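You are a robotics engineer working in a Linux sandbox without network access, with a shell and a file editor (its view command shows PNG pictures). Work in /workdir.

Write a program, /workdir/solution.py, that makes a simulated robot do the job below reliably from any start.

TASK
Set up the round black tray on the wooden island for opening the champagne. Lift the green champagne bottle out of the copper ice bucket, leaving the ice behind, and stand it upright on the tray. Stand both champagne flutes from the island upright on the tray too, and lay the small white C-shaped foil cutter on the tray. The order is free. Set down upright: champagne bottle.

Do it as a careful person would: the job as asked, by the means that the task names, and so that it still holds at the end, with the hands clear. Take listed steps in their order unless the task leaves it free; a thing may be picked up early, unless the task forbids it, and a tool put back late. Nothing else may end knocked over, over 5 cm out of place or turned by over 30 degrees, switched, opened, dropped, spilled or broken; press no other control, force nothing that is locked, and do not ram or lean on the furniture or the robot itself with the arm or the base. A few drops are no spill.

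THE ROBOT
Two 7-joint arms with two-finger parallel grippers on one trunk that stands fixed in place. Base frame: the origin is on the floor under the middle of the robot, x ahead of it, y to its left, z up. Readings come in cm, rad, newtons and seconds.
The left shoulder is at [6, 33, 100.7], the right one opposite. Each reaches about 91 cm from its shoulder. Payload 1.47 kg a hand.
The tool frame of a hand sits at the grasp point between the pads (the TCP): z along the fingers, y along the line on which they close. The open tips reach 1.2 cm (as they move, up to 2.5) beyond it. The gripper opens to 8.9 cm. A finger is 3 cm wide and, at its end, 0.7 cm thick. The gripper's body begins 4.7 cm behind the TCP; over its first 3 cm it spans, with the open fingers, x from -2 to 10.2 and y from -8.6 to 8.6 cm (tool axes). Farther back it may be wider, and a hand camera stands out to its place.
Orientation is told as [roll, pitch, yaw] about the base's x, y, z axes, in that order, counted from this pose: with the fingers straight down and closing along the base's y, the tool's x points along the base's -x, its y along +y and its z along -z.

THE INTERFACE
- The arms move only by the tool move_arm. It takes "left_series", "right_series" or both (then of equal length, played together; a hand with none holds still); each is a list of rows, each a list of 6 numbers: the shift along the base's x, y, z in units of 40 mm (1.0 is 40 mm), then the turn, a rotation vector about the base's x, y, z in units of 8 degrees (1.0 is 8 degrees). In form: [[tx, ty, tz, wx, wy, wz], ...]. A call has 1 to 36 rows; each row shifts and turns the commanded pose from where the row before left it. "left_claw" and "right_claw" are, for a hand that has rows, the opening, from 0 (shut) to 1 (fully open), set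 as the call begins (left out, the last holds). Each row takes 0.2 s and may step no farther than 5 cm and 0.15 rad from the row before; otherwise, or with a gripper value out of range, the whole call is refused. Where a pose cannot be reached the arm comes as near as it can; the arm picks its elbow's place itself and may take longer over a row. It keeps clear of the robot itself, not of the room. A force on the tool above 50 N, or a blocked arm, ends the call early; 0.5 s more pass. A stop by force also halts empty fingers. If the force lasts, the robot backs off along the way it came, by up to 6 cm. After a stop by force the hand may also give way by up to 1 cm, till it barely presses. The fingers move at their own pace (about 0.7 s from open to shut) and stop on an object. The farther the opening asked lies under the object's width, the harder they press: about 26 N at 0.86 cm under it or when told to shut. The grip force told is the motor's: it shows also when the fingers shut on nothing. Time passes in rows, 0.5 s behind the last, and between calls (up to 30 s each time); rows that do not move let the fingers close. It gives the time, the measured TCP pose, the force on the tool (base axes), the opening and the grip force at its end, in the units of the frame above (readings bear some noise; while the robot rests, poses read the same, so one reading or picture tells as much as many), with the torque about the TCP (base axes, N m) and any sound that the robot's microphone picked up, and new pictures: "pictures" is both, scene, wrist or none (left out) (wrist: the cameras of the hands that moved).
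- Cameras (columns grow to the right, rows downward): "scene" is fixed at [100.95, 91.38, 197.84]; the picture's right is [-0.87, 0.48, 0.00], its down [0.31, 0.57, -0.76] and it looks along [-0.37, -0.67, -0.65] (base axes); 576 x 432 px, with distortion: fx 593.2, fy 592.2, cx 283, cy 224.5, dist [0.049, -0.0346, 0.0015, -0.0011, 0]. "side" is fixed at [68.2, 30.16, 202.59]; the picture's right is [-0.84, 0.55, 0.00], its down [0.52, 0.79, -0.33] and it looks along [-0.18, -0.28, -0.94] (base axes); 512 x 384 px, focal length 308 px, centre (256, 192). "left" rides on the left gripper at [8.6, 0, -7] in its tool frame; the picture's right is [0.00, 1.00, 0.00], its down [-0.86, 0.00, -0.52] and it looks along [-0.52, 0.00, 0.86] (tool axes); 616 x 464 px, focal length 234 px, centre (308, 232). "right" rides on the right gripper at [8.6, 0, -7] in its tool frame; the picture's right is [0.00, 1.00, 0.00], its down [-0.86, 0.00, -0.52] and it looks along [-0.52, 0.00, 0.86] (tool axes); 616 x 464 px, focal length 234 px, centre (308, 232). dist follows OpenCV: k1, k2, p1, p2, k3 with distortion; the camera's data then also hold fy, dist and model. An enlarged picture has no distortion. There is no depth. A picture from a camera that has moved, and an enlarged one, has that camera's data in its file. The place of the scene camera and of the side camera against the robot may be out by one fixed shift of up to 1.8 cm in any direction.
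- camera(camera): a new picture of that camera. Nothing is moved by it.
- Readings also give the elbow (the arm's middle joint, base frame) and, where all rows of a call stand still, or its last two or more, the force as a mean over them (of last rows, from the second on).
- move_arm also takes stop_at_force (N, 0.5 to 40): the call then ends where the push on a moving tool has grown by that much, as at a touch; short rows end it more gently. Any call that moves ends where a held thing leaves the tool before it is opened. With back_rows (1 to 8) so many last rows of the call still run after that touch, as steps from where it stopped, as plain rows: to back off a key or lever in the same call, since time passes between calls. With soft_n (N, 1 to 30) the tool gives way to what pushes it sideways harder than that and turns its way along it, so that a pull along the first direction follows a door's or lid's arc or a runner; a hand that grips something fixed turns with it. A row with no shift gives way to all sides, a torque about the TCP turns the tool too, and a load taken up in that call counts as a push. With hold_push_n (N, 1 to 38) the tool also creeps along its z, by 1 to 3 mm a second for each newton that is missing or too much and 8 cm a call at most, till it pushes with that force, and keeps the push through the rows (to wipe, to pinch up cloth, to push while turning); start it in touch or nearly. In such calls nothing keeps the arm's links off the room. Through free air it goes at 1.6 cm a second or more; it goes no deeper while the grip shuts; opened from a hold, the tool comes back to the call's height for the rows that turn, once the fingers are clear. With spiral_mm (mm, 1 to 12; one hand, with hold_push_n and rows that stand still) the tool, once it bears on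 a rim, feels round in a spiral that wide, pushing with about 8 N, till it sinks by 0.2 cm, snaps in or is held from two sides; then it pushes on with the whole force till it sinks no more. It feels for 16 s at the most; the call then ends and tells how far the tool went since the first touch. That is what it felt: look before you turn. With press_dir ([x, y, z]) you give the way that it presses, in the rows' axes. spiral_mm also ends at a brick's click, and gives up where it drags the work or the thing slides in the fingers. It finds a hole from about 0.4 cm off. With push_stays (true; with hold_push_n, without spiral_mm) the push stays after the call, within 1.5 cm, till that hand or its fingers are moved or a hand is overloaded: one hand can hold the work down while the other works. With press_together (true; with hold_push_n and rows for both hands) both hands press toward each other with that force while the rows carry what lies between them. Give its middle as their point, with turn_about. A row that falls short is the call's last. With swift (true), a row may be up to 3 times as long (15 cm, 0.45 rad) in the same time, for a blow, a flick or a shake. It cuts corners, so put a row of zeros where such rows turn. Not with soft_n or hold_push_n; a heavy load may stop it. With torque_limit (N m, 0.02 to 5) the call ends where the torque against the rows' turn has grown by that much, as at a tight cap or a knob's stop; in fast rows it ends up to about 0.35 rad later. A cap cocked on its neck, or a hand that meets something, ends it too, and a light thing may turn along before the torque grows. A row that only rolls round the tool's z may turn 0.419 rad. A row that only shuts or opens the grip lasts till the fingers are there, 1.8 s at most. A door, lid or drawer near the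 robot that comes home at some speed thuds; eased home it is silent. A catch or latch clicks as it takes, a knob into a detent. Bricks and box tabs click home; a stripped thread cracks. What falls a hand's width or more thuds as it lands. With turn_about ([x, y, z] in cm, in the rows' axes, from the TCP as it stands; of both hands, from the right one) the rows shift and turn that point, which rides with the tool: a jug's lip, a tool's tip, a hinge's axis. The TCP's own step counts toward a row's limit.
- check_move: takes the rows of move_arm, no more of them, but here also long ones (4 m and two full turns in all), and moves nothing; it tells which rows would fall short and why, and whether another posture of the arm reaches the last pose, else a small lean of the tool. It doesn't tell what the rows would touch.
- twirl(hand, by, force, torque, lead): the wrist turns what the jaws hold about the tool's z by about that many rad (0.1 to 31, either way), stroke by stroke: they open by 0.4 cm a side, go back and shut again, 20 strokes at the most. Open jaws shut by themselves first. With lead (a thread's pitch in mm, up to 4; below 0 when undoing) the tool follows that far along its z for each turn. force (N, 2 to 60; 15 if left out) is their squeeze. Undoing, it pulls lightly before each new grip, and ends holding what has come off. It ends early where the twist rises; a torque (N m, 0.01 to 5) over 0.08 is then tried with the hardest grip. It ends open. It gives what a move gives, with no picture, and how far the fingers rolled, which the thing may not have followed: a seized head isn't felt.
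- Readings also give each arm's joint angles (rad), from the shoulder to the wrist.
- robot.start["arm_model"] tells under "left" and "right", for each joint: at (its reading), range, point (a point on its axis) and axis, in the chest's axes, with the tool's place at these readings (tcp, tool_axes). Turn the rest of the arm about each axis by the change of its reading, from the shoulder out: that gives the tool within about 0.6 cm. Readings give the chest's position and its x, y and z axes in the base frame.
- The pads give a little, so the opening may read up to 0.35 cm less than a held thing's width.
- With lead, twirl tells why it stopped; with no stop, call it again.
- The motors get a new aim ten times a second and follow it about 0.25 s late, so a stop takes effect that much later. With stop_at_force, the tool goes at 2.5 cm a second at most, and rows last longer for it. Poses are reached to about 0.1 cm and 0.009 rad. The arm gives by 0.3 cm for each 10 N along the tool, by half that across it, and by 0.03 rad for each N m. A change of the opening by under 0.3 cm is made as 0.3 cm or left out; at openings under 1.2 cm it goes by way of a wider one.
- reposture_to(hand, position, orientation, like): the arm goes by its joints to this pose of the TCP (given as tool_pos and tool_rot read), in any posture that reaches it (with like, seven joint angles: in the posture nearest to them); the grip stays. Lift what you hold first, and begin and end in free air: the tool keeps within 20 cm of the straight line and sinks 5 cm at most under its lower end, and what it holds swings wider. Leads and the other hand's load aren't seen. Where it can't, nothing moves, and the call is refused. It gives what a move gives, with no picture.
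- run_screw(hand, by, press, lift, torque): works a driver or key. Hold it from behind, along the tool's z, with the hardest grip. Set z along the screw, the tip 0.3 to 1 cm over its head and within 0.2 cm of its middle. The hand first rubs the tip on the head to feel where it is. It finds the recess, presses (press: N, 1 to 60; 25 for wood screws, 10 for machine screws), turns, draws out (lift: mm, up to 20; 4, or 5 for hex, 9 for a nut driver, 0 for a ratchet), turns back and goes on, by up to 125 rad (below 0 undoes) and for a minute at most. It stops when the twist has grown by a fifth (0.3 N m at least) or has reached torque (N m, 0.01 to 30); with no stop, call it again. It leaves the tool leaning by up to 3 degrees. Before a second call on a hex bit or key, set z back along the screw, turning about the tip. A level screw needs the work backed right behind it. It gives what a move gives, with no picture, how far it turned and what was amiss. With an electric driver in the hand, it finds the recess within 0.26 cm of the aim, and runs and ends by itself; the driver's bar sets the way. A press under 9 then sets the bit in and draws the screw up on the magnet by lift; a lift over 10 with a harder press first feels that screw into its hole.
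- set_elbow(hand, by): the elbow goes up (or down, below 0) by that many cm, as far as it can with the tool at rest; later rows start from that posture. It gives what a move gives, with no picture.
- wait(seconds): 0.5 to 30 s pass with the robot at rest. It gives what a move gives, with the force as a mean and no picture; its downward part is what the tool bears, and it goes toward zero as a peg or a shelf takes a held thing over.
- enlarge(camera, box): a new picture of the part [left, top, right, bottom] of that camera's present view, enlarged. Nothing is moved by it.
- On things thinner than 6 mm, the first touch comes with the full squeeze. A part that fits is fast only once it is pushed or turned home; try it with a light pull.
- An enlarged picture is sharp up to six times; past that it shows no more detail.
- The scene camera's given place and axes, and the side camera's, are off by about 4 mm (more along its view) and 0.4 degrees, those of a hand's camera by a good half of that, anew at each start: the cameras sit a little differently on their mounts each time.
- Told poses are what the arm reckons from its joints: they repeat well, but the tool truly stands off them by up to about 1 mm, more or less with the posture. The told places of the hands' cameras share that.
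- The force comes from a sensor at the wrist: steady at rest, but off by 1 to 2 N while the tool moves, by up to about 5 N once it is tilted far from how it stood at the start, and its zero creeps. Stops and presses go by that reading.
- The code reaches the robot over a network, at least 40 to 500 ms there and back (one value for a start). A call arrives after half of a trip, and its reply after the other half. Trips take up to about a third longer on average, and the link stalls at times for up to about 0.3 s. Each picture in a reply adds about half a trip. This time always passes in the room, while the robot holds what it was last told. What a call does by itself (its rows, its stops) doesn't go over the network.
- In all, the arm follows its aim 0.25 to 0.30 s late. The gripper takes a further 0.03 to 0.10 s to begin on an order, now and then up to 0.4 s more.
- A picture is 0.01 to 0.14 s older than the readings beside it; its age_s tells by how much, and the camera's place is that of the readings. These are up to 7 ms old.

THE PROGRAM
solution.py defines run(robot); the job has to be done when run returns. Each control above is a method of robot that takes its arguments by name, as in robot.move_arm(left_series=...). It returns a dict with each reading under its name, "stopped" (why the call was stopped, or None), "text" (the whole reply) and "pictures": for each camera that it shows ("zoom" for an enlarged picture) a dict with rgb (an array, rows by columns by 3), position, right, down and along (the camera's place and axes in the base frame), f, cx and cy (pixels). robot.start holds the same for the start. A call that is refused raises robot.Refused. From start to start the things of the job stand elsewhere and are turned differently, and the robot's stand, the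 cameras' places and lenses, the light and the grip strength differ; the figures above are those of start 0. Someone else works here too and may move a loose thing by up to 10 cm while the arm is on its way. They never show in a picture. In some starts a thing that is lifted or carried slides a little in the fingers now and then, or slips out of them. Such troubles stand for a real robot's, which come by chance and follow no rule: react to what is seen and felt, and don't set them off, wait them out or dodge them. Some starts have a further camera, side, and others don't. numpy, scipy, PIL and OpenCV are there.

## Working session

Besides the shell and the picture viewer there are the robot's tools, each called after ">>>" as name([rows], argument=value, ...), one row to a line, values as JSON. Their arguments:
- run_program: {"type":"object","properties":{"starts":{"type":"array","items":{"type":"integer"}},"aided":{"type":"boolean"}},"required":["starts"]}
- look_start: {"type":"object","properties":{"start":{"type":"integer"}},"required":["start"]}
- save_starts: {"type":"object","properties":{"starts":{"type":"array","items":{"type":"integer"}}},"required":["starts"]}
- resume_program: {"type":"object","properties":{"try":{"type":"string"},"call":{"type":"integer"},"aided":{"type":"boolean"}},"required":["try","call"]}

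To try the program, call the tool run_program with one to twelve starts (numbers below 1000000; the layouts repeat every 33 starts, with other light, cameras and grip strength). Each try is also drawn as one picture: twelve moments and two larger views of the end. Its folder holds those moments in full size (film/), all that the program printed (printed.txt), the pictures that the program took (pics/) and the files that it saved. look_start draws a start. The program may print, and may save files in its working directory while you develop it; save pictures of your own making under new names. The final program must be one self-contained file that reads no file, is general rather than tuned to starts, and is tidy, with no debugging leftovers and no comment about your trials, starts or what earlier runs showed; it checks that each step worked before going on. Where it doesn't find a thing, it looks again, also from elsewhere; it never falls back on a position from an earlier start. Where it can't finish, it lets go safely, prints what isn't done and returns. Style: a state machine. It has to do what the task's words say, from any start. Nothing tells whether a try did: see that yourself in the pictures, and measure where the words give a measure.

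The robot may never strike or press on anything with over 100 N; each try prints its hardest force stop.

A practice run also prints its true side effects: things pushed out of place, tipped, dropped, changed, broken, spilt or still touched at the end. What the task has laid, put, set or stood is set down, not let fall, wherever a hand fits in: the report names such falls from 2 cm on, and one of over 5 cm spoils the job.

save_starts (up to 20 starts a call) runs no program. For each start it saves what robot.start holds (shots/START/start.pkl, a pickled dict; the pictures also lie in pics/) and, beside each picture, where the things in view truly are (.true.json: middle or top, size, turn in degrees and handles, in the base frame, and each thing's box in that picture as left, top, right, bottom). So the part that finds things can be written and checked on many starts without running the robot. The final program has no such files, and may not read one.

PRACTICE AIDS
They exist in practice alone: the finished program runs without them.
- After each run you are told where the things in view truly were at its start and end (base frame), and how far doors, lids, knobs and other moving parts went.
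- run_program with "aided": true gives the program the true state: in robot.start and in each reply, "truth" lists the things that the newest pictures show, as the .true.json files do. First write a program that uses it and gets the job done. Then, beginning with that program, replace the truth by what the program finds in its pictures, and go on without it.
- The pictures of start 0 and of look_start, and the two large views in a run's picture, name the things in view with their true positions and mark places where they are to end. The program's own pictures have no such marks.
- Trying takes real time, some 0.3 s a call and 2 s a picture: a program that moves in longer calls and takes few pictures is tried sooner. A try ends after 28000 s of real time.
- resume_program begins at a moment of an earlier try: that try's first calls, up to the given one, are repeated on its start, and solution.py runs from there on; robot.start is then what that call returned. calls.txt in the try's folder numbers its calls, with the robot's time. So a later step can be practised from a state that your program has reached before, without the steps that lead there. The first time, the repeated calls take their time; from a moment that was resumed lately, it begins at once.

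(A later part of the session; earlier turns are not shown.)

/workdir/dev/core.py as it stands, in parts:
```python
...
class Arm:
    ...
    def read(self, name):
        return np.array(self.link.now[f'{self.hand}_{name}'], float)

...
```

```bash
cd /workdir; sed -n '/STATE bottle grasp/,/STATE bottle choose/p' runs/028_start102/debug.txt | grep -v "pic \|FIT\|HANGS" | cut -c1-210; echo ------; grep -v "pic \|ROUTE\|PLAN" runs/028_start21/debug.txt | sed -n '/STATE cutter close_in/,/STATE cutter carry/p' | cut -c1-170 | head -110
```

```text
STATE bottle grasp
    t=50.4 r p=[59.7, -45.81, 120.68] F=[-4.1, 0.6, 1.6] gap=3.0 g=19.6 q=[-0.9  -0.42  0.67  2.21 -2.05  0.42  2.36] el=[  3. -25. 129.] 
STATE bottle lift
    t=53.0 r p=[59.78, -45.76, 122.73] F=[-3.6, 0.2, -11.2] gap=3.0 g=19.3 q=[-0.93 -0.44  0.67  2.18 -1.99  0.37  2.3 ] el=[  3. -24. 129.] 
    t=61.0 r p=[59.73, -45.88, 138.71] F=[-3.7, 0.5, -11.2] gap=3.0 g=18.8 q=[-0.85 -0.4   0.51  1.89 -1.29  0.3   1.48] el=[  3. -26. 130.] 
STATE bottle carry
  SPOT [ 69.28  -5.02 112.56   0.56   0.  ] twist 0.14 [-2. -2.]
  ROUTE hazard 0.0 strain 3.4 agility 0.043 q [-0.65  0.42  1.2   1.44 -1.09 -0.04  0.7 ] [ 60.65 -41.34 138.71  -0.68  -0.    74.42 -17.79 138.71   0.36  -0.    69.28  -5.02 138.71   0.56   0.  ]
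    t=65.0 r p=[62.16, -38.6, 138.72] F=[-3.5, 0.5, -11.1] gap=3.0 g=19.5 q=[-0.79 -0.37  0.61  1.85 -1.27  0.36  1.47] el=[  4. -26. 130.] 
    t=67.2 r p=[65.93, -32.26, 138.71] F=[-3.5, 0.4, -10.5] gap=3.0 g=19.6 q=[-0.77 -0.24  0.63  1.75 -1.37  0.12  1.51] el=[  6. -29. 130.] 
    t=70.2 r p=[69.9, -25.65, 138.63] F=[-2.7, 0.0, -11.2] gap=3.0 g=18.9 q=[-0.7  -0.01  0.68  1.59 -1.41 -0.04  1.41] el=[ 11. -33. 130.] 
    t=72.4 r p=[73.71, -19.05, 138.53] F=[-2.2, 0.5, -9.2] gap=3.0 g=19.0 q=[-0.78  0.33  1.04  1.45 -1.11 -0.07  0.83] el=[ 18. -38. 128.] 
    t=74.7 r p=[72.05, -11.93, 138.62] F=[-1.6, -0.4, -9.7] gap=3.0 g=18.8 q=[-0.74  0.41  1.18  1.44 -1.07 -0.05  0.68] el=[ 19. -39. 127.] 
    t=77.8 r p=[69.34, -5.2, 138.63] F=[-0.5, -0.4, -11.0] gap=3.0 g=18.8 q=[-0.66  0.43  1.22  1.44 -1.12 -0.03  0.72] el=[ 20. -38. 127.] 
STATE bottle set_down
    t=82.2 r p=[69.31, -5.18, 116.46] F=[-0.7, 0.1, -10.3] gap=3.0 g=18.6 q=[ 0.19  0.34  0.12  1.97 -0.38 -0.76  0.24] el=[ 20. -30. 127.] 
    t=86.9 r p=[69.33, -5.16, 112.14] F=[0.1, 0.5, -4.3] gap=3.0 g=18.8 q=[ 0.21  0.42  0.11  2.   -0.34 -0.86  0.17] el=[ 22. -29. 125.] ["stopped in row 20 (right hand): the force on the tool changed by as mu
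    t=88.2 r p=[69.37, -5.13, 112.12] F=[-0.3, 0.8, -2.2] gap=3.0 g=19.5 q=[ 0.21  0.42  0.11  2.   -0.34 -0.86  0.17] el=[ 22. -29. 125.] 
    t=89.5 r p=[69.36, -5.14, 112.13] F=[1.5, 1.4, 4.4] gap=3.0 g=18.9 q=[ 0.21  0.42  0.11  2.   -0.34 -0.86  0.18] el=[ 22. -29. 125.] 
STATE bottle release
    t=92.8 r p=[69.41, -5.04, 112.06] F=[-0.5, 0.1, 2.6] gap=8.85 g=0.1 q=[ 0.21  0.43  0.11  1.99 -0.33 -0.86  0.17] el=[ 22. -29. 125.] 
    t=95.1 r p=[60.43, -10.73, 115.71] F=[-0.5, 0.1, 2.2] gap=8.85 g=0.0 q=[ 0.13  0.07  0.09  2.37 -0.45 -0.91  0.28] el=[ 13. -32. 130.] 
  NOTE bottle release | bottle [67.02 -6.15 88.41  1.22] err None
STATE bottle choose
------
STATE cutter close_in
  FIT cutter close_in 0.46
  NOTE cutter close_in | foil cutter [52.18 22.97 87.82 -1.35] err None
    t=101.5 l p=[50.1, 21.92, 98.78] F=[0.2, 0.2, -0.1] gap=3.2 g=0.0 q=[ 0.22 -0.07  0.03  2.05 -0.01  1.15 -1.11] el=[  9.  32. 130.] 
  FIT cutter close_in 0.43
  NOTE cutter close_in | foil cutter [52.23 22.97 87.82 -1.42] err None
    t=103.3 l p=[50.17, 21.98, 95.01] F=[0.2, 0.5, 0.0] gap=3.2 g=0.0 q=[ 0.22 -0.03  0.02  2.12  0.    1.05 -1.16] el=[ 10.  32. 130.] 
  FIT cutter close_in -0.03
    t=105.8 l p=[50.67, 21.85, 102.61] F=[0.3, 0.3, -0.6] gap=3.2 g=0.1 q=[ 0.22 -0.06  0.02  1.94  0.01  1.26 -1.14] el=[  9.  32. 130.] 
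STATE cutter choose
STATE cutter approach
    t=107.8 l p=[50.16, 21.96, 102.28] F=[0.6, 0.2, 0.0] gap=3.2 g=0.0 q=[ 0.22 -0.07  0.03  1.96  0.    1.26 -1.17] el=[  9.  32. 130.] 
STATE cutter close_in
  FIT cutter close_in -0.05
    t=109.9 l p=[50.17, 21.97, 102.28] F=[0.7, 0.0, -0.2] gap=3.2 g=0.0 q=[ 0.22 -0.07  0.02  1.96  0.    1.26 -1.17] el=[  9.  32. 130.] 
STATE cutter survey
    t=114.0 l p=[36.3, 26.9, 138.06] F=[0.2, -0.4, -0.2] gap=3.2 g=0.0 q=[-0.08 -0.93  0.08  1.99  0.24  1.12 -0.18] el=[-14.  31. 122.] 
    t=116.7 l p=[32.9, 30.32, 130.95] F=[0.2, 0.2, -0.2] gap=3.2 g=0.1 q=[-0.12 -0.35  0.13  1.32  0.06  2.16 -0.07] el=[  1.  32. 130.] 
    t=116.7 r p=[32.8, -30.28, 131.04] F=[0.0, 0.3, -0.1] gap=8.87 g=0.1 q=[ 0.07 -0.34  0.02  1.31  0.01  2.17 -0.01] el=[  1. -33. 130.] 
    t=119.8 l p=[44.82, 36.13, 136.03] F=[0.3, 0.1, 0.3] gap=3.2 g=0.0 q=[-0.18 -0.59  0.05  1.76  0.07  1.21 -0.05] el=[ -6.  31. 128.] 
    t=119.8 r p=[32.34, -47.41, 137.96] F=[-1.3, 0.1, -0.9] gap=8.87 g=0.0 q=[-0.17 -0.87 -0.09  1.88 -0.26  1.28  0.2 ] el=[-13. -30. 123.] 
    t=122.2 l p=[36.44, 26.87, 137.98] F=[0.2, 0.2, 0.2] gap=3.2 g=0.0 q=[-0.04 -0.93  0.07  1.99  0.21  1.11 -0.16] el=[-14.  32. 122.] 
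    t=122.2 r p=[37.89, -29.69, 138.02] F=[-0.3, -0.1, 1.1] gap=8.87 g=0.0 q=[ 0.14 -0.9  -0.01  2.   -0.04  1.07  0.04] el=[-13. -36. 123.] 
  SEEK tray 6 [([74, 0, 88], 1.89), ([73, -40, 94], 0.5)]
  NOTE cutter survey | tray [73.96  0.1  88.25  0.  ] err None
  SEEK bottle 6 [([72, -10, 89], 1.95)]
  NOTE cutter survey | bottle [72.19 -9.79 88.63  0.74] err None
  SEEK flute 6 [([73, 36, 88], 1.1), ([61, 35, 88], 0.83), ([23, -50, 88], 0.26), ([46, -3, 88], 0.25), ([46, -7, 88], 0.2)]
  NOTE cutter survey | flute [73.3  36.2  88.23  0.  ] err None
  NOTE cutter survey | flute [60.83 34.55 88.25  0.  ] err None
  SEEK foil cutter 6 [([53, 32, 88], 1.44), ([50, 28, 88], -0.09), ([48, -39, 88], -0.11), ([87, -2, 88], -0.28), ([61, -66, 88], -0.37)]
  NOTE cutter survey | foil cutter [52.75 32.16 88.25  0.82] err None
    t=129.9 l p=[36.35, 26.82, 137.98] F=[0.2, -0.3, 0.7] gap=3.2 g=0.0 q=[-0.04 -0.93  0.07  1.99  0.21  1.11 -0.16] el=[-14.  32. 123.] 
    t=129.9 r p=[37.8, -29.89, 137.95] F=[-0.4, -0.1, 0.7] gap=8.87 g=0.1 q=[ 0.15 -0.9  -0.02  2.   -0.04  1.07  0.03] el=[-13. -36. 123.] 
STATE cutter choose
STATE flute approach
    t=131.8 l p=[36.36, 26.85, 137.95] F=[0.4, -0.1, 0.4] gap=8.84 g=0.2 q=[-0.04 -0.93  0.07  2.    0.22  1.11 -0.16] el=[-14.  32. 122.] 
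    t=134.5 l p=[45.63, 30.59, 128.94] F=[0.0, -0.2, 0.3] gap=8.84 g=0.1 q=[-0.09 -0.87  0.08  2.33  0.22  0.63 -0.19] el=[-13.  31. 124.] 
    t=136.8 l p=[54.89, 34.41, 119.8] F=[0.3, -0.1, 0.2] gap=8.84 g=0.0 q=[-0.12 -0.57  0.11  2.48  0.24  0.11 -0.19] el=[ -5.  31. 128.] 
STATE flute close_in
  FIT flute close_in 0.56
  NOTE flute close_in | flute [60.83 34.47 88.23  0.  ] err None
    t=138.8 l p=[56.55, 34.3, 117.9] F=[-0.3, 0.0, 0.7] gap=8.84 g=0.1 q=[-0.11 -0.5   0.11  2.49  0.25  0.03 -0.19] el=[ -3.  31. 129.] 
  FIT flute close_in 0.54
  NOTE flute close_in | flute [60.83 34.47 88.15  0.  ] err None
    t=140.4 l p=[58.11, 34.43, 115.92] F=[0.4, -0.1, 0.2] gap=8.84 g=0.1 q=[-0.06 -0.42  0.07  2.49  0.26 -0.06 -0.22] el=[ -1.  32. 130.] 
  FIT flute close_in 0.58
  NOTE flute close_in | flute [60.83 34.47 88.15  0.  ] err None
    t=142.0 l p=[60.44, 34.41, 113.42] F=[0.1, 0.1, 0.5] gap=8.84 g=0.0 q=[-0.02 -0.3   0.04  2.47  0.26 -0.15 -0.21] el=[  2.  33. 130.] 
STATE flute grasp
    t=143.6 l p=[60.46, 34.48, 113.43] F=[-0.1, 0.0, 1.2] gap=5.61 g=28.0 q=[-0.02 -0.3   0.04  2.46  0.26 -0.15 -0.22] el=[  2.  33. 130.] 
  FIT flute grasp 0.49
STATE flute lift
    t=145.6 l p=[60.45, 34.45, 115.42] F=[0.2, 0.0, -1.3] gap=5.61 g=27.8 q=[-0.09 -0.33  0.1   2.43  0.25 -0.09 -0.2 ] el=[  2.  32. 130.] 
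  FIT flute lift 0.48
  HANGS flute True slide 0.14 err None
    t=148.2 l p=[60.44, 34.5, 118.58] F=[0.1, 0.2, -1.0] gap=5.61 g=27.2 q=[-0.13 -0.36  0.13  2.37  0.23  0.01 -0.18] el=[  1.  32. 130.] 
  FIT flute lift 0.48
  HANGS flute True slide 0.09 err None
STATE flute carry
  SPOT [ 83.01   0.29 113.92  -0.7    0.45] twist -0.30 [ 9.39 -0.1 ]
    t=151.4 l p=[64.2, 26.92, 118.48] F=[0.4, 0.0, -0.9] gap=5.61 g=28.2 q=[-0.04 -0.22  0.17  2.24  0.23  0.   -0.19] el=[  5.  32. 130.] 
  FIT flute carry 0.48
  HANGS flute True slide 0.16 err None
    t=153.6 l p=[67.92, 19.59, 118.61] F=[0.1, -0.1, -1.1] gap=5.51 g=27.9 q=[ 0.06 -0.06  0.18  2.07  0.26  0.01 -0.25] el=[  9.  32. 130.] 
  FIT flute carry 0.44
  HANGS flute True slide 0.29 err None
    t=155.8 l p=[71.82, 12.12, 118.7] F=[0.1, 0.1, -1.4] gap=5.51 g=28.0 q=[ 0.11  0.13  0.24  1.84  0.32  0.06 -0.36] el=[ 15.  31. 129.] 
  FIT flute carry 0.52
  HANGS flute True slide 0.21 err None
    t=158.0 l p=[76.08, 5.03, 118.66] F=[0.1, -0.2, -1.2] gap=5.51 g=28.4 q=[ 0.14  0.36  0.3   1.54  0.28  0.14 -0.42] el=[ 21.  29. 126.] 
  FIT flute carry 0.49
  HANGS flute True slide 0.17 err None
    t=160.2 l p=[83.02, 0.35, 118.58] F=[0.3, 0.4, -1.4] gap=5.51 g=28.2 q=[ 0.17  0.78  0.38  0.88  0.23  0.46 -0.55] el=[ 29.  27. 118.] 
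  FIT flute carry 0.50
  HANGS flute True slide 0.18 err None
STATE flute set_down
    t=165.5 l p=[82.98, 0.39, 113.95] F=[0.3, 0.1, 0.2] gap=5.51 g=28.0 q=[ 0.12  0.77  0.44  1.06  0.27  0.32 -0.63] el=[ 29.  28. 118.] ["stopped in row 20 (left hand):
STATE flute release
    t=167.1 l p=[83.04, 0.29, 113.97] F=[0.4, 0.1, -0.1] gap=8.87 g=0.0 q=[ 0.12  0.77  0.45  1.04  0.27  0.33 -0.64] el=[ 29.  28. 118.] 
    t=169.1 l p=[78.83, 3.9, 120.31] F=[0.4, 0.0, 0.1] gap=8.87 g=0.0 q=[-0.01  0.53  0.51  1.25  0.34  0.37 -0.66] el=[ 25.  31. 124.] 
  FIT flute release 0.52
  NOTE flute release | flute [83.15 -0.02 88.29 -0.72] err None
STATE flute choose
STATE cutter approach
    t=171.1 l p=[78.84, 3.88, 120.32] F=[0.5, -0.3, -0.2] gap=3.16 g=0.0 q=[-0.01  0.53  0.51  1.25  0.34  0.37 -0.66] el=[ 25.  31. 124.] 
    t=174.0 l p=[67.79, 14.34, 121.28] F=[0.4, -0.2, 0.2] gap=3.16 g=0.0 q=[-0.01  0.05  0.29  1.65  0.15  0.65 -0.22] el=[ 13.  32. 130.] 
    t=176.4 l p=[56.65, 24.62, 122.2] F=[0.2, 0.0, 0.3] gap=3.16 g=0.0 q=[-0.08 -0.2   0.21  1.71  0.04  1.15  0.01] el=[  5.  32. 130.] 
    t=178.6 l p=[57.02, 28.81, 108.81] F=[-0.2, 0.0, 0.1] gap=3.16 g=0.0 q=[-0.13 -0.07  0.24  1.84 -0.08  1.15  0.4 ] el=[  9.  32. 130.] 
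    t=181.0 l p=[54.73, 31.06, 102.78] F=[0.3, 0.0, -0.3] gap=3.16 g=0.0 q=[-0.16  0.03  0.21  1.84 -0.01  1.27  0.87] el=[ 12.  33. 130.] 
STATE cutter close_in
  FIT cutter close_in 0.60
  NOTE cutter close_in | foil cutter [52.82 32.23 87.98  0.79] err None
    t=183.0 l p=[54.87, 31.08, 98.87] F=[0.2, 0.2, 0.0] gap=3.16 g=0.0 q=[-0.16  0.05  0.21  1.92 -0.01  1.18  0.83] el=[ 13.  33. 130.] 
  FIT cutter close_in 0.60
  NOTE cutter close_in | foil cutter [52.82 32.23 87.98  0.77] err None
    t=185.0 l p=[54.77, 31.07, 95.29] F=[0.2, 0.4, 0.2] gap=3.16 g=0.0 q=[-0.16  0.07  0.2   2.   -0.02  1.07  0.82] el=[ 13.  33. 130.] 
  FIT cutter close_in 0.46
  NOTE cutter close_in | foil cutter [52.77 32.18 87.82  0.81] err None
    t=186.9 l p=[54.74, 31.15, 93.27] F=[0.0, 0.6, -0.1] gap=3.16 g=0.0 q=[-0.16  0.1   0.2   2.02 -0.02  1.02  0.86] el=[ 14.  33. 129.] 
STATE cutter grasp
    t=190.1 l p=[54.83, 31.13, 90.48] F=[-0.2, 0.3, 0.7] gap=3.16 g=0.1 q=[-0.15  0.13  0.2   2.07 -0.03  0.95  0.88] el=[ 15.  33. 129.] ["stopped in row 13 (left hand):
    t=191.3 l p=[54.79, 31.13, 90.69] F=[-0.1, 0.3, -0.3] gap=3.16 g=0.0 q=[-0.15  0.13  0.2   2.07 -0.02  0.94  0.87] el=[ 15.  33. 129.] 
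    t=192.9 l p=[54.79, 31.13, 90.7] F=[0.1, 0.5, 0.0] gap=1.22 g=27.9 q=[-0.15  0.13  0.2   2.07 -0.02  0.95  0.87] el=[ 15.  33. 129.] 
STATE cutter lift
    t=194.7 l p=[54.77, 31.14, 92.75] F=[0.3, 0.2, -0.5] gap=1.19 g=0.9 q=[-0.15  0.1   0.2   2.03 -0.02  1.01  0.87] el=[ 14.  33. 129.] 
  HANGS foil cutter True slide 0.00 err None
    t=195.3 l p=[54.76, 31.15, 92.72] F=[0.3, 0.2, -0.5] gap=0.0 g=22.9 q=[-0.15  0.11  0.2   2.03 -0.02  1.01  0.87] el=[ 14.  33. 129.] ['stopped in row 1 (left hand): 
Trouble in lift: stopped in row 1 (left hand): the held thing left the tool; the commanded pose is now the measured one
STATE cutter put_back
```

View /workdir/runs/028_start102/film.png

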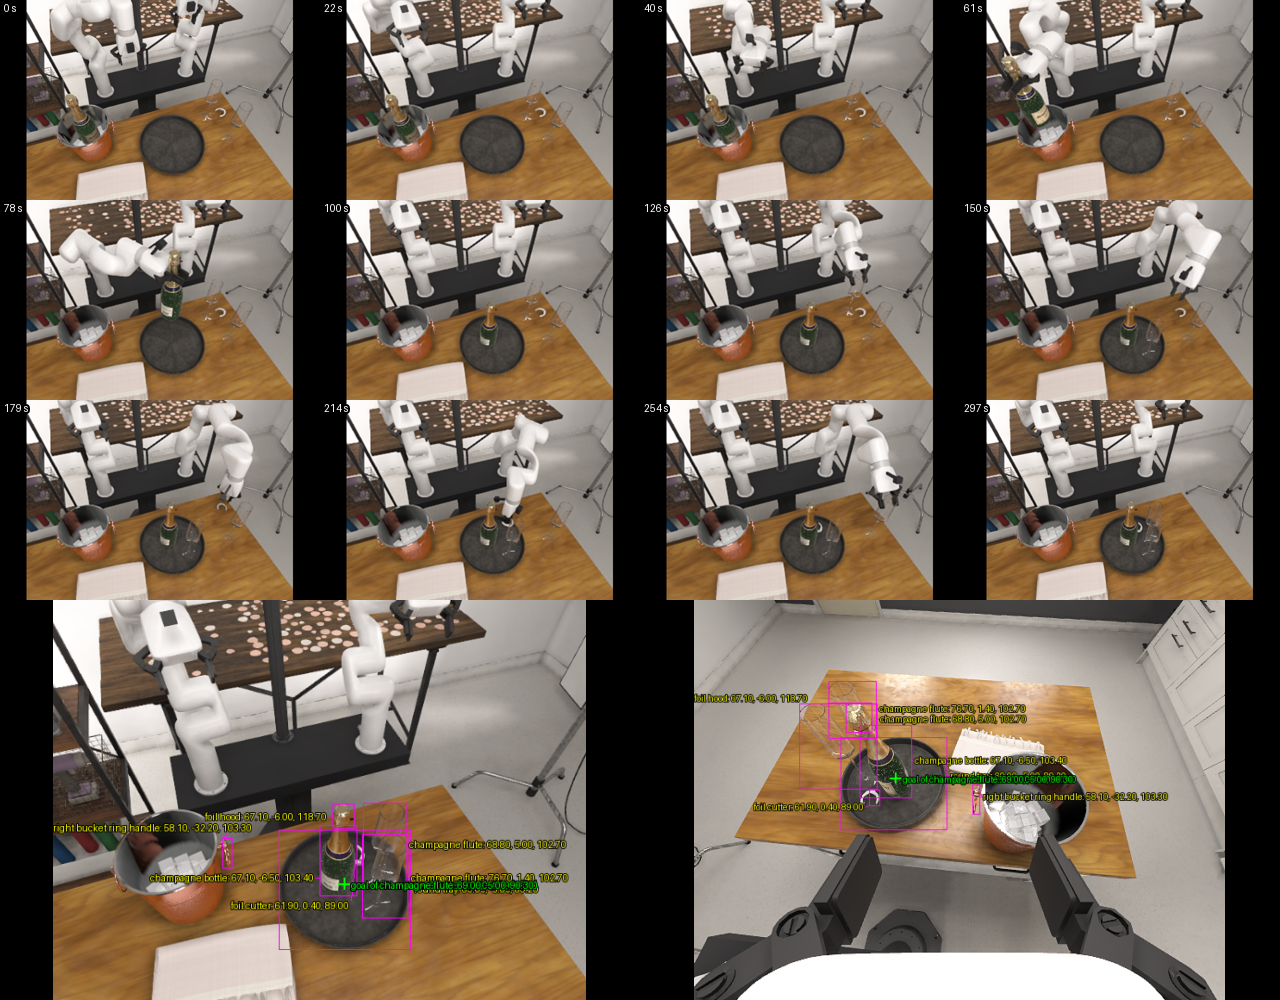

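```bash
cd /workdir; sed -n '/STATE survey/,/STATE bottle grasp/p' runs/028_start102/debug.txt | grep -v "pic \|FIT\|HANGS\|SEEK" | cut -c1-230 | head -40; for d in runs/024_* runs/025_* runs/028_*; do echo $d $(grep -m1 "PLAN bottle" $d/debug.txt | cut -c15-) $(grep -A1 -m1 "STATE bottle grasp" $d/debug.txt | grep -o "q=\[[^]]*\]") $(grep -m1 SPOT $d/debug.txt | grep -o "twist.*"); done
```

```text
STATE survey
    t=8.4 l p=[32.9, 30.27, 130.99] F=[0.0, -0.1, 0.0] gap=8.89 g=0.2 q=[ 0.24 -0.34 -0.08  1.31 -0.03  2.17  0.04] el=[  2.  34. 130.] 
    t=8.4 r p=[32.89, -30.32, 131.0] F=[0.1, 0.1, 0.2] gap=8.89 g=0.0 q=[ 0.36 -0.34 -0.15  1.31 -0.06  2.17  0.07] el=[  2. -35. 130.] 
    t=11.9 l p=[44.83, 36.09, 136.02] F=[0.1, 0.2, 0.0] gap=8.89 g=0.1 q=[ 0.2  -0.61 -0.13  1.77 -0.18  1.21  0.13] el=[ -6.  36. 128.] 
    t=11.9 r p=[32.41, -47.42, 137.98] F=[-2.7, -0.5, 1.3] gap=8.89 g=0.0 q=[ 0.13 -0.91 -0.15  1.87 -0.5   1.36  0.39] el=[-14. -36. 123.] 
    t=14.9 l p=[36.41, 26.86, 138.03] F=[0.1, 0.2, -0.1] gap=8.89 g=0.0 q=[ 0.31 -0.92 -0.03  2.   -0.1   1.1   0.07] el=[-13.  39. 123.] 
    t=14.9 r p=[37.78, -29.76, 137.98] F=[-2.1, 0.0, 2.2] gap=8.89 g=0.2 q=[ 0.45 -0.91 -0.1   1.98 -0.32  1.12  0.24] el=[-12. -42. 123.] 
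  NOTE survey | tray [68.99 -4.45 88.36  0.  ] err None
  NOTE survey | bottle [ 57.45 -43.7   96.86   0.  ] err None
  NOTE survey | flute [59.25 21.75 88.36  0.  ] err None
  NOTE survey | flute [75.98 26.4  88.36  0.  ] err None
  NOTE survey | foil cutter [59.85 31.06 88.36 -1.46] err None
    t=22.1 l p=[36.42, 26.86, 138.03] F=[0.1, 0.2, -0.1] gap=8.89 g=0.0 q=[ 0.31 -0.92 -0.03  1.99 -0.1   1.1   0.07] el=[-13.  39. 123.] 
    t=22.1 r p=[37.85, -29.84, 138.01] F=[-2.2, -0.2, 2.3] gap=8.89 g=0.0 q=[ 0.45 -0.91 -0.11  1.98 -0.32  1.11  0.23] el=[-12. -42. 123.] 
STATE choose
STATE bottle approach
  PLAN bottle [ 59.87 -45.56 120.66  -0.65   0.  ] twist -0.45 cost 17.7
  ROUTE hazard 0.1 strain 12.6 agility 0.157 q [-0.69 -0.79  0.51  2.42 -1.6   0.32  1.98] [ 30.07 -23.01 133.29  -2.02   0.01  52.01 -23.72 135.5   -0.39   0.    51.54 -39.16 124.66  -0.65   0.  ]
    t=24.8 r p=[35.78, -28.05, 136.85] F=[-3.6, -0.1, 2.2] gap=8.89 g=0.0 q=[ 0.03 -0.96  0.28  2.08 -0.5   1.13  0.77] el=[-15. -32. 122.] 
    t=27.2 r p=[33.85, -26.22, 135.51] F=[-3.5, 0.3, 0.8] gap=8.89 g=0.0 q=[-0.38 -0.93  0.69  1.96 -0.63  1.44  1.15] el=[-12. -22. 122.] 
    t=29.6 r p=[31.76, -24.5, 134.3] F=[-2.4, 0.9, -0.7] gap=8.89 g=0.2 q=[-0.9  -0.94  1.06  1.71 -0.67  1.84  1.27] el=[ -4. -13. 120.] 
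    t=32.0 r p=[31.25, -23.04, 133.41] F=[-1.1, 0.9, -2.1] gap=8.89 g=0.0 q=[-1.24 -1.03  1.22  1.57 -0.71  2.05  1.25] el=[  3.  -8. 117.] 
    t=34.4 r p=[39.04, -23.31, 134.2] F=[-2.8, 0.9, -0.4] gap=8.89 g=0.0 q=[-0.89 -0.9   1.12  1.79 -0.76  1.58  1.37] el=[ -4. -13. 121.] 
    t=36.8 r p=[46.74, -23.56, 134.99] F=[-3.7, 0.3, 1.3] gap=8.89 g=0.1 q=[-0.53 -0.82  0.78  2.08 -0.93  0.93  1.42] el=[ -8. -20. 123.] 
    t=39.3 r p=[51.91, -27.46, 132.85] F=[-3.6, 0.1, 1.7] gap=8.89 g=0.0 q=[-0.51 -0.78  0.53  2.26 -1.18  0.34  1.54] el=[ -8. -22. 125.] 
    t=41.7 r p=[51.53, -39.2, 124.73] F=[-3.4, 0.0, 1.5] gap=8.89 g=0.1 q=[-0.81 -0.84  0.56  2.42 -1.55  0.22  1.98] el=[ -5. -17. 124.] 
STATE bottle close_in
  NOTE bottle close_in | bottle [ 57.33 -43.88  96.93   0.  ] err None
    t=43.9 r p=[53.95, -41.29, 123.51] F=[-3.8, 0.4, 1.5] gap=8.89 g=0.0 q=[-0.88 -0.73  0.61  2.35 -1.76  0.24  2.17] el=[ -2. -19. 125.] 
  NOTE bottle close_in | bottle [ 57.33 -43.88  96.98   0.  ] err None
    t=45.7 r p=[56.41, -43.07, 122.38] F=[-3.8, 0.7, 1.9] gap=8.89 g=0.1 q=[-0.89 -0.6   0.63  2.29 -1.93  0.31  2.3 ] el=[  0. -21. 127.] 
  NOTE bottle close_in | bottle [ 57.33 -43.88  96.98   0.  ] err None
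    t=47.7 r p=[59.72, -45.72, 120.88] F=[-4.9, 1.6, 4.3] gap=8.89 g=0.0 q=[-0.91 -0.42  0.67  2.21 -2.05  0.41  2.37] el=[  3. -24. 129.] 
STATE bottle grasp
runs/024_start1 [ 60.02 -38.99 121.12 -0.11 0. ] twist 0.00 cost 10.6 q=[ 0.07 -0.22 -0.15 2.52 0.04 -0.73 -0.07] twist -0.72 [-2.13 -9.59]
runs/024_start10 [ 54.91 -44.78 120.33 -0.24 0. ] twist 0.00 cost 3.0 q=[-0.96 -0.42 0.52 2.62 -0.36 -0.76 0.47] twist -0.43 [-3.06 -9.34]
runs/024_start11 [ 37.74 -61.23 121.26 -1.29 0. ] twist -0.60 cost 18.1 q=[-0.62 -0.74 0.17 2.58 -1.73 0.8 1.96] twist -0.85 [-5.82 -7.91]
runs/024_start14 [ 59.57 -49.65 120.61 -0.3 0. ] twist 0.00 cost 5.7 q=[-0.26 -0.14 -0.04 2.45 0.01 -0.74 -0.02] twist -0.00 [-6. -8.]
runs/024_start15 [ 44.53 -55.51 120.69 -0.53 0. ] twist 0.00 cost 5.8 q=[-1.17 -0.65 0.33 2.77 -0.57 -0.74 0.65] twist -0.42 [-4.98 -8.47]
runs/024_start21 [ 64.49 -40.27 120.57 -0.55 0. ] twist -0.45 cost 20.6 q=[-1.76 -1.11 1.13 2.25 -0.67 -0.43 1.61] twist -0.43 [-1.89 -9.64]
runs/024_start23 [ 39.76 -49.69 121.26 -0.46 0. ] twist 0.00 cost 29.5 q=[-0.93 -0.95 0.01 2.91 -0.92 -0.59 0.83] twist -0.56 [-4.96 -8.48]
runs/024_start26 [ 54.58 -39.46 121.25 -0.13 0. ] twist 0.00 cost 4.6 q=[-0.81 -0.49 0.46 2.67 -0.37 -0.74 0.49] twist -0.43 [-2.46 -9.51]
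runs/024_start29 [ 54.67 -39.25 121.06 -0.13 0. ] twist 0.00 cost 7.6 q=[-0.13 -0.41 -0.01 2.68 -0.04 -0.7 0.02] twist -0.58 [-2.46 -9.51]
runs/024_start3 [ 59.69 -44.62 120.75 -0.21 0. ] twist 0.00 cost 5.7 q=[-0.88 -0.23 0.57 2.5 -0.16 -0.74 0.24] twist -0.43 [-2.71 -9.44]
runs/024_start31 [ 65.4 -44.61 120.44 -0.19 0. ] twist 0.00 cost 12.6 q=[-0.14 -0.02 -0.05 2.31 0.01 -0.72 0. ] twist -0.72 [-2.38 -9.53]
runs/024_start7 [ 55.17 -39.61 120. -0.13 0. ] twist 0.00 cost 5.6 q=[-0.13 -0.39 -0.01 2.67 0.01 -0.71 -0.01] twist 0.00 [-6. -8.]
runs/025_start16 [ 60.08 -39.4 121.05 -0.12 0. ] twist 0.00 cost 6.4 q=[-0.27 -0.22 0.13 2.52 -0.05 -0.72 0.06] twist -0.58 [-2.15 -9.59]
runs/025_start17 [ 59.07 -35.88 121.17 -0.62 0. ] twist -0.60 cost 27.7 q=[-1.39 -1.11 1.18 2.44 0.18 -0.17 0.8 ] twist -0.58 [-1.59 -9.69]
runs/025_start18 [ 55.33 -39.44 121.33 -0.13 0. ] twist 0.00 cost 8.5 q=[-0.12 -0.4 -0.01 2.67 -0.01 -0.69 -0. ] twist -0.58 [-2.49 -9.5 ]
runs/025_start19 [ 60.63 -44.64 120.49 -0.21 0. ] twist 0.00 cost 7.4 q=[-0.44 -0.18 0.2 2.47 -0.05 -0.72 0.07] twist -0.58 [-2.75 -9.43]
runs/025_start21 [ 64.15 -41.15 120.6 -0.85 0. ] twist -0.75 cost 31.0 q=[-1.5 -0.69 1.25 2.06 -1.35 0.41 2.05] twist 0.00 [-1.89 -9.64]
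runs/025_start23 [ 39.96 -50.54 120.75 -0.48 0. ] twist 0.00 cost 27.8 q=[-0.94 -0.94 0.05 2.92 -0.84 -0.6 0.79] twist -0.56 [-4.96 -8.48]
runs/025_start24 [ 60.17 -39.24 120.81 -0.11 0. ] twist 0.00 cost 4.6 q=[-0.1 -0.22 -0.01 2.52 0.01 -0.72 -0.01] twist -0.58 [-2.15 -9.58]
runs/025_start25 [ 59.93 -39.36 120.76 -0.12 0. ] twist 0.00 cost 5.3 q=[ 0.05 -0.21 -0.14 2.51 0.07 -0.73 -0.08] twist -0.72 [-2.21 -9.57]
runs/025_start27 [ 60.19 -35.37 120.62 -0.47 0. ] twist -0.45 cost 29.0 q=[-1.38 -0.94 1.15 2.48 0.01 -0.39 0.82] twist -0.58 [-1.59 -9.69]
runs/025_start28 [ 55.18 -44.55 120.6 -0.23 0. ] twist 0.00 cost 2.7 q=[-0.59 -0.36 0.25 2.63 -0.2 -0.73 0.24] twist -0.00 [-3.08 -9.33]
runs/025_start3 [ 59.99 -44.7 120.7 -0.21 0. ] twist 0.00 cost 5.5 q=[-0.96 -0.23 0.63 2.48 -0.18 -0.74 0.26] twist -0.43 [-2.71 -9.44]
runs/025_start32 [ 60.13 -34.22 121. -0.02 0. ] twist 0.00 cost 25.5 q=[ 0.02 -0.23 -0.04 2.52 0.02 -0.72 -0.02] twist -0.72 [-1.57 -9.7 ]
runs/028_start100 [ 60.22 -39.45 120.28 -0.12 0. ] twist 0.00 cost 8.7 q=[-0.66 -0.22 0.46 2.5 -0.12 -0.74 0.18] twist -0.43 [-2.24 -9.56]
runs/028_start101 [ 59.88 -39.19 121.32 -0.11 0. ] twist 0.00 cost 6.4 q=[-0.1 -0.23 -0.02 2.52 0. -0.72 -0. ] twist -0.58 [-2.15 -9.58]
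runs/028_start102 [ 59.87 -45.56 120.66 -0.65 0. ] twist -0.45 cost 17.7 q=[-0.9 -0.42 0.67 2.21 -2.05 0.42 2.36] twist 0.14 [-2. -2.]
runs/028_start103 [ 60.04 -39.41 120.79 -0.12 0. ] twist 0.00 cost 5.0 q=[-0.08 -0.2 -0.04 2.51 0.01 -0.73 -0.01] twist -0.58 [-2.2 -9.57]
runs/028_start104 [ 60.93 -44.73 120.19 -0.21 0. ] twist 0.00 cost 7.7 q=[-0.19 -0.16 -0.02 2.47 0. -0.73 -0.01] twist -0.58 [-2.75 -9.43]
runs/028_start105 [ 59.82 -39.35 121.1 -0.12 0. ] twist 0.00 cost 5.4 q=[ 0.08 -0.23 -0.16 2.52 0.06 -0.73 -0.08] twist -0.72 [-2.22 -9.57]
runs/028_start106 [ 55.27 -39.17 120.71 -0.12 0. ] twist 0.00 cost 7.4 q=[-0.78 -0.44 0.46 2.65 -0.33 -0.76 0.44] twist -0.43 [-2.47 -9.51]
runs/028_start107 [ 65. -40.72 120.68 -0.56 0. ] twist -0.45 cost 19.6 q=[-1.76 -1.09 1.13 2.24 -0.69 -0.41 1.62] twist -0.43 [-1.89 -9.64]
runs/028_start108 [ 60.42 -45.21 120.75 -0.22 0. ] twist 0.00 cost 4.8 q=[-0.98 -0.22 0.64 2.47 -0.2 -0.74 0.28] twist -0.43 [-2.74 -9.43]
runs/028_start109 [ 55.42 -44.76 120.35 -0.23 0. ] twist 0.00 cost 3.6 q=[-0.91 -0.39 0.51 2.62 -0.29 -0.76 0.39] twist -0.43 [-3.12 -9.31]
runs/028_start110 [ 39.71 -60.48 121.26 -0.54 0. ] twist 0.15 cost 6.7 q=[-0.77 -0.61 -0.2 2.79 -0.64 -0.67 0.4 ] twist -0.70 [-5.79 -7.94]
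runs/028_start21 [ 63.85 -41.14 121.01 -0.85 0. ] twist -0.75 cost 28.1 q=[-1.5 -0.68 1.25 2.05 -1.36 0.42 2.05] twist -0.43 [-1.89 -9.64]
```

```bash
cd /workdir; grep -h -B1 "UNWOUND" runs/02[0-9]_*/debug.txt | grep -v "^--" | sed 's/F=.*q=/q=/' | cut -c1-150 | head -70; echo; for d in runs/025_* runs/028_*; do echo $d $(grep -B1 -m1 "STATE choose" $d/debug.txt | grep -o "q=\[[^]]*\]") $(grep -m1 "PLAN bottle" $d/debug.txt | grep -o "twist.*"); done
```

```text
    t=83.5 r p=[37.79, -29.8, 138.01] q=[-1.35 -0.52  0.41  1.31 -2.16 -1.57  2.51] el=[  6. -22. 129.] 
  UNWOUND right [-1.13 -0.47  0.37  1.29 -2.32 -1.48  2.6 ] [ 37.82 -29.82 137.99   0.1    0.59]
    t=77.2 r p=[37.89, -29.73, 137.91] q=[-0.76 -0.98  0.22  1.95  0.73  1.3  -0.52] el=[ -9. -17. 121.] 
  UNWOUND right [ 0.06 -0.9   0.01  1.99  0.04  1.07 -0.03] [ 37.87 -29.76 137.97   0.1    0.6 ]
    t=276.7 l p=[36.36, 26.89, 137.95] q=[-0.5  -0.97  0.17  1.97  0.61  1.25 -0.45] el=[-12.  22. 122.] 
  UNWOUND left [ 0.12 -0.92  0.03  2.    0.07  1.09 -0.06] [ 36.4   26.84 138.    -0.2    0.6 ]
    t=89.7 r p=[37.83, -29.86, 138.02] q=[-1.35 -0.51  0.41  1.29 -2.17 -1.57  2.52] el=[  6. -23. 129.] 
  UNWOUND right [-1.12 -0.46  0.38  1.28 -2.33 -1.48  2.61] [ 37.83 -29.81 137.97   0.1    0.6 ]
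    t=85.5 r p=[37.81, -29.79, 137.95] q=[-1.4  -0.53  0.42  1.31 -2.13 -1.59  2.5 ] el=[  6. -22. 128.] 
  UNWOUND right [-1.13 -0.46  0.38  1.27 -2.33 -1.48  2.61] [ 37.86 -29.78 138.     0.1    0.6 ]

runs/025_start16 q=[ 0.13 -0.9 -0.01 1.99 -0.02 1.07 0.02] twist 0.00 cost 6.4
runs/025_start17 q=[-0.1 -0.9 0.07 1.99 0.18 1.08 -0.13] twist -0.60 cost 27.7
runs/025_start18 q=[ 0.06 -0.89 0.01 1.99 0.04 1.08 -0.04] twist 0.00 cost 8.5
runs/025_start19 q=[ 0.17 -0.89 -0.02 1.99 -0.07 1.08 0.05] twist 0.00 cost 7.4
runs/025_start21 q=[ 0.28 -0.9 -0.06 1.99 -0.16 1.08 0.12] twist -0.75 cost 31.0
runs/025_start23 q=[ 0.5 -0.91 -0.12 1.97 -0.36 1.13 0.27] twist 0.00 cost 27.8
runs/025_start24 q=[ 0.05 -0.89 0.01 1.98 0.04 1.08 -0.03] twist 0.00 cost 4.6
runs/025_start25 q=[-0.05 -0.9 0.04 1.99 0.14 1.08 -0.11] twist 0.00 cost 5.3
runs/025_start27 q=[ 0.06 -0.9 0.01 1.99 0.04 1.08 -0.03] twist -0.45 cost 29.0
runs/025_start28 q=[ 0.19 -0.9 -0.03 2. -0.09 1.07 0.07] twist 0.00 cost 2.7
runs/025_start3 q=[ 0.44 -0.9 -0.1 1.98 -0.31 1.12 0.23] twist 0.00 cost 5.5
runs/025_start32 q=[ 0.06 -0.89 0.01 1.99 0.04 1.07 -0.03] twist 0.00 cost 25.5
runs/028_start100 q=[ 0.28 -0.9 -0.06 1.99 -0.16 1.08 0.12] twist 0.00 cost 8.7
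runs/028_start101 q=[ 0.06 -0.89 0.01 1.99 0.04 1.08 -0.04] twist 0.00 cost 6.4
runs/028_start102 q=[ 0.45 -0.91 -0.11 1.98 -0.32 1.11 0.23] twist -0.45 cost 17.7
runs/028_start103 q=[ 0.04 -0.9 0.02 2. 0.05 1.07 -0.04] twist 0.00 cost 5.0
runs/028_start104 q=[ 0.05 -0.9 0.02 1.99 0.04 1.07 -0.03] twist 0.00 cost 7.7
runs/028_start105 q=[-0.06 -0.9 0.05 2. 0.14 1.08 -0.11] twist 0.00 cost 5.4
runs/028_start106 q=[ 0.31 -0.9 -0.07 1.99 -0.2 1.09 0.15] twist 0.00 cost 7.4
runs/028_start107 q=[ 0.27 -0.9 -0.05 1.99 -0.16 1.09 0.12] twist -0.45 cost 19.6
runs/028_start108 q=[ 0.33 -0.9 -0.07 1.99 -0.21 1.09 0.16] twist 0.00 cost 4.8
runs/028_start109 q=[ 0.28 -0.9 -0.06 2. -0.17 1.08 0.12] twist 0.00 cost 3.6
runs/028_start110 q=[ 0.24 -0.9 -0.04 1.99 -0.13 1.08 0.1 ] twist 0.15 cost 6.7
runs/028_start21 q=[ 0.28 -0.9 -0.06 1.99 -0.16 1.09 0.12] twist -0.75 cost 28.1
```

```bash
cd /workdir; cp dev/core.py solution.py; python3 - <<'EOF'
import ast,re,collections
s=open('solution.py').read(); t=ast.parse(s)
names=set()
for n in ast.walk(t):
    if isinstance(n,(ast.FunctionDef,ast.ClassDef)): names.add(n.name)
    if isinstance(n,ast.Name) and isinstance(n.ctx,ast.Store): names.add(n.id)
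    if isinstance(n,ast.Attribute) and isinstance(n.ctx,ast.Store): names.add(n.attr)
    if isinstance(n,ast.alias): names.add(n.asname or n.name)
print('used once:',[n for n in names if len(re.findall(r'\b'+re.escape(n)+r'\b',s))<2])
print(len(s.splitlines()),'lines; longest',max(map(len,s.splitlines())))
print([l.strip() for l in s.splitlines() if re.search(r'open\(|truth|pickle|trial|print\(',l)])
EOF
grep -n "#" solution.py | grep -v "# ----"; md5sum solution.py
```

```text
used once: []
987 lines; longest 120
["print('Not seen on the tray: ' + ', '.join(undone) if undone else 'The tray is set up.')", "print(f'Trouble in {state.__name__}: {trouble}')"]
99:# A round thing is described by marks (height, radius, slope, angle, side, weight).
100:# The angle counts from the side that faces the camera; a mark without one lies on the silhouette.
264:FAMILIAR = 0.25     # what is added to the score of a thing that is where it was before
305:    foot: float             # radius of what it stands on
306:    marks: np.ndarray       # what has to be in sight to judge it
307:    cue: object             # score that finds it roughly, on a grid of this step
309:    score: object           # score that finds it exactly, this near to the cue
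311:    posts: tuple = ()       # upright cylinders (radius, height) that enclose it
312:    opening: float = 0.0    # gap to go round it with
313:    squeeze: float = 0.0    # gap asked for to hold it
314:    gaps: tuple = ()        # range of the gap while it is held
315:    hover: float = 4.0      # height at which it is carried
316:    touch: float = 0.0      # force that tells that it stands
317:    slack: float = 1.6      # how much sooner than expected that touch may come
318:    spots: tuple = ()       # wished spots on the tray, (away, left) as the left shoulder sees them
334:# The foil hood cannot bear the bottle. The neck is taken well below it, and so deep in the jaws
335:# that the fingers wedge it against the palm, which holds much more than the pads alone.
368:# Poses high above all things, for the left and the right hand: (bearing, distance from the shoulder, z, pitch).
433:        out_behind = 1.5 * excess(swing, 1) ** 2        # where the cameras have not looked
560:    # What is known about the things
669:    # Planning
768:    # Moves that several states share
796:    # States
b19ad061bc9715d4d1ef4feb172665c6  solution.py
```

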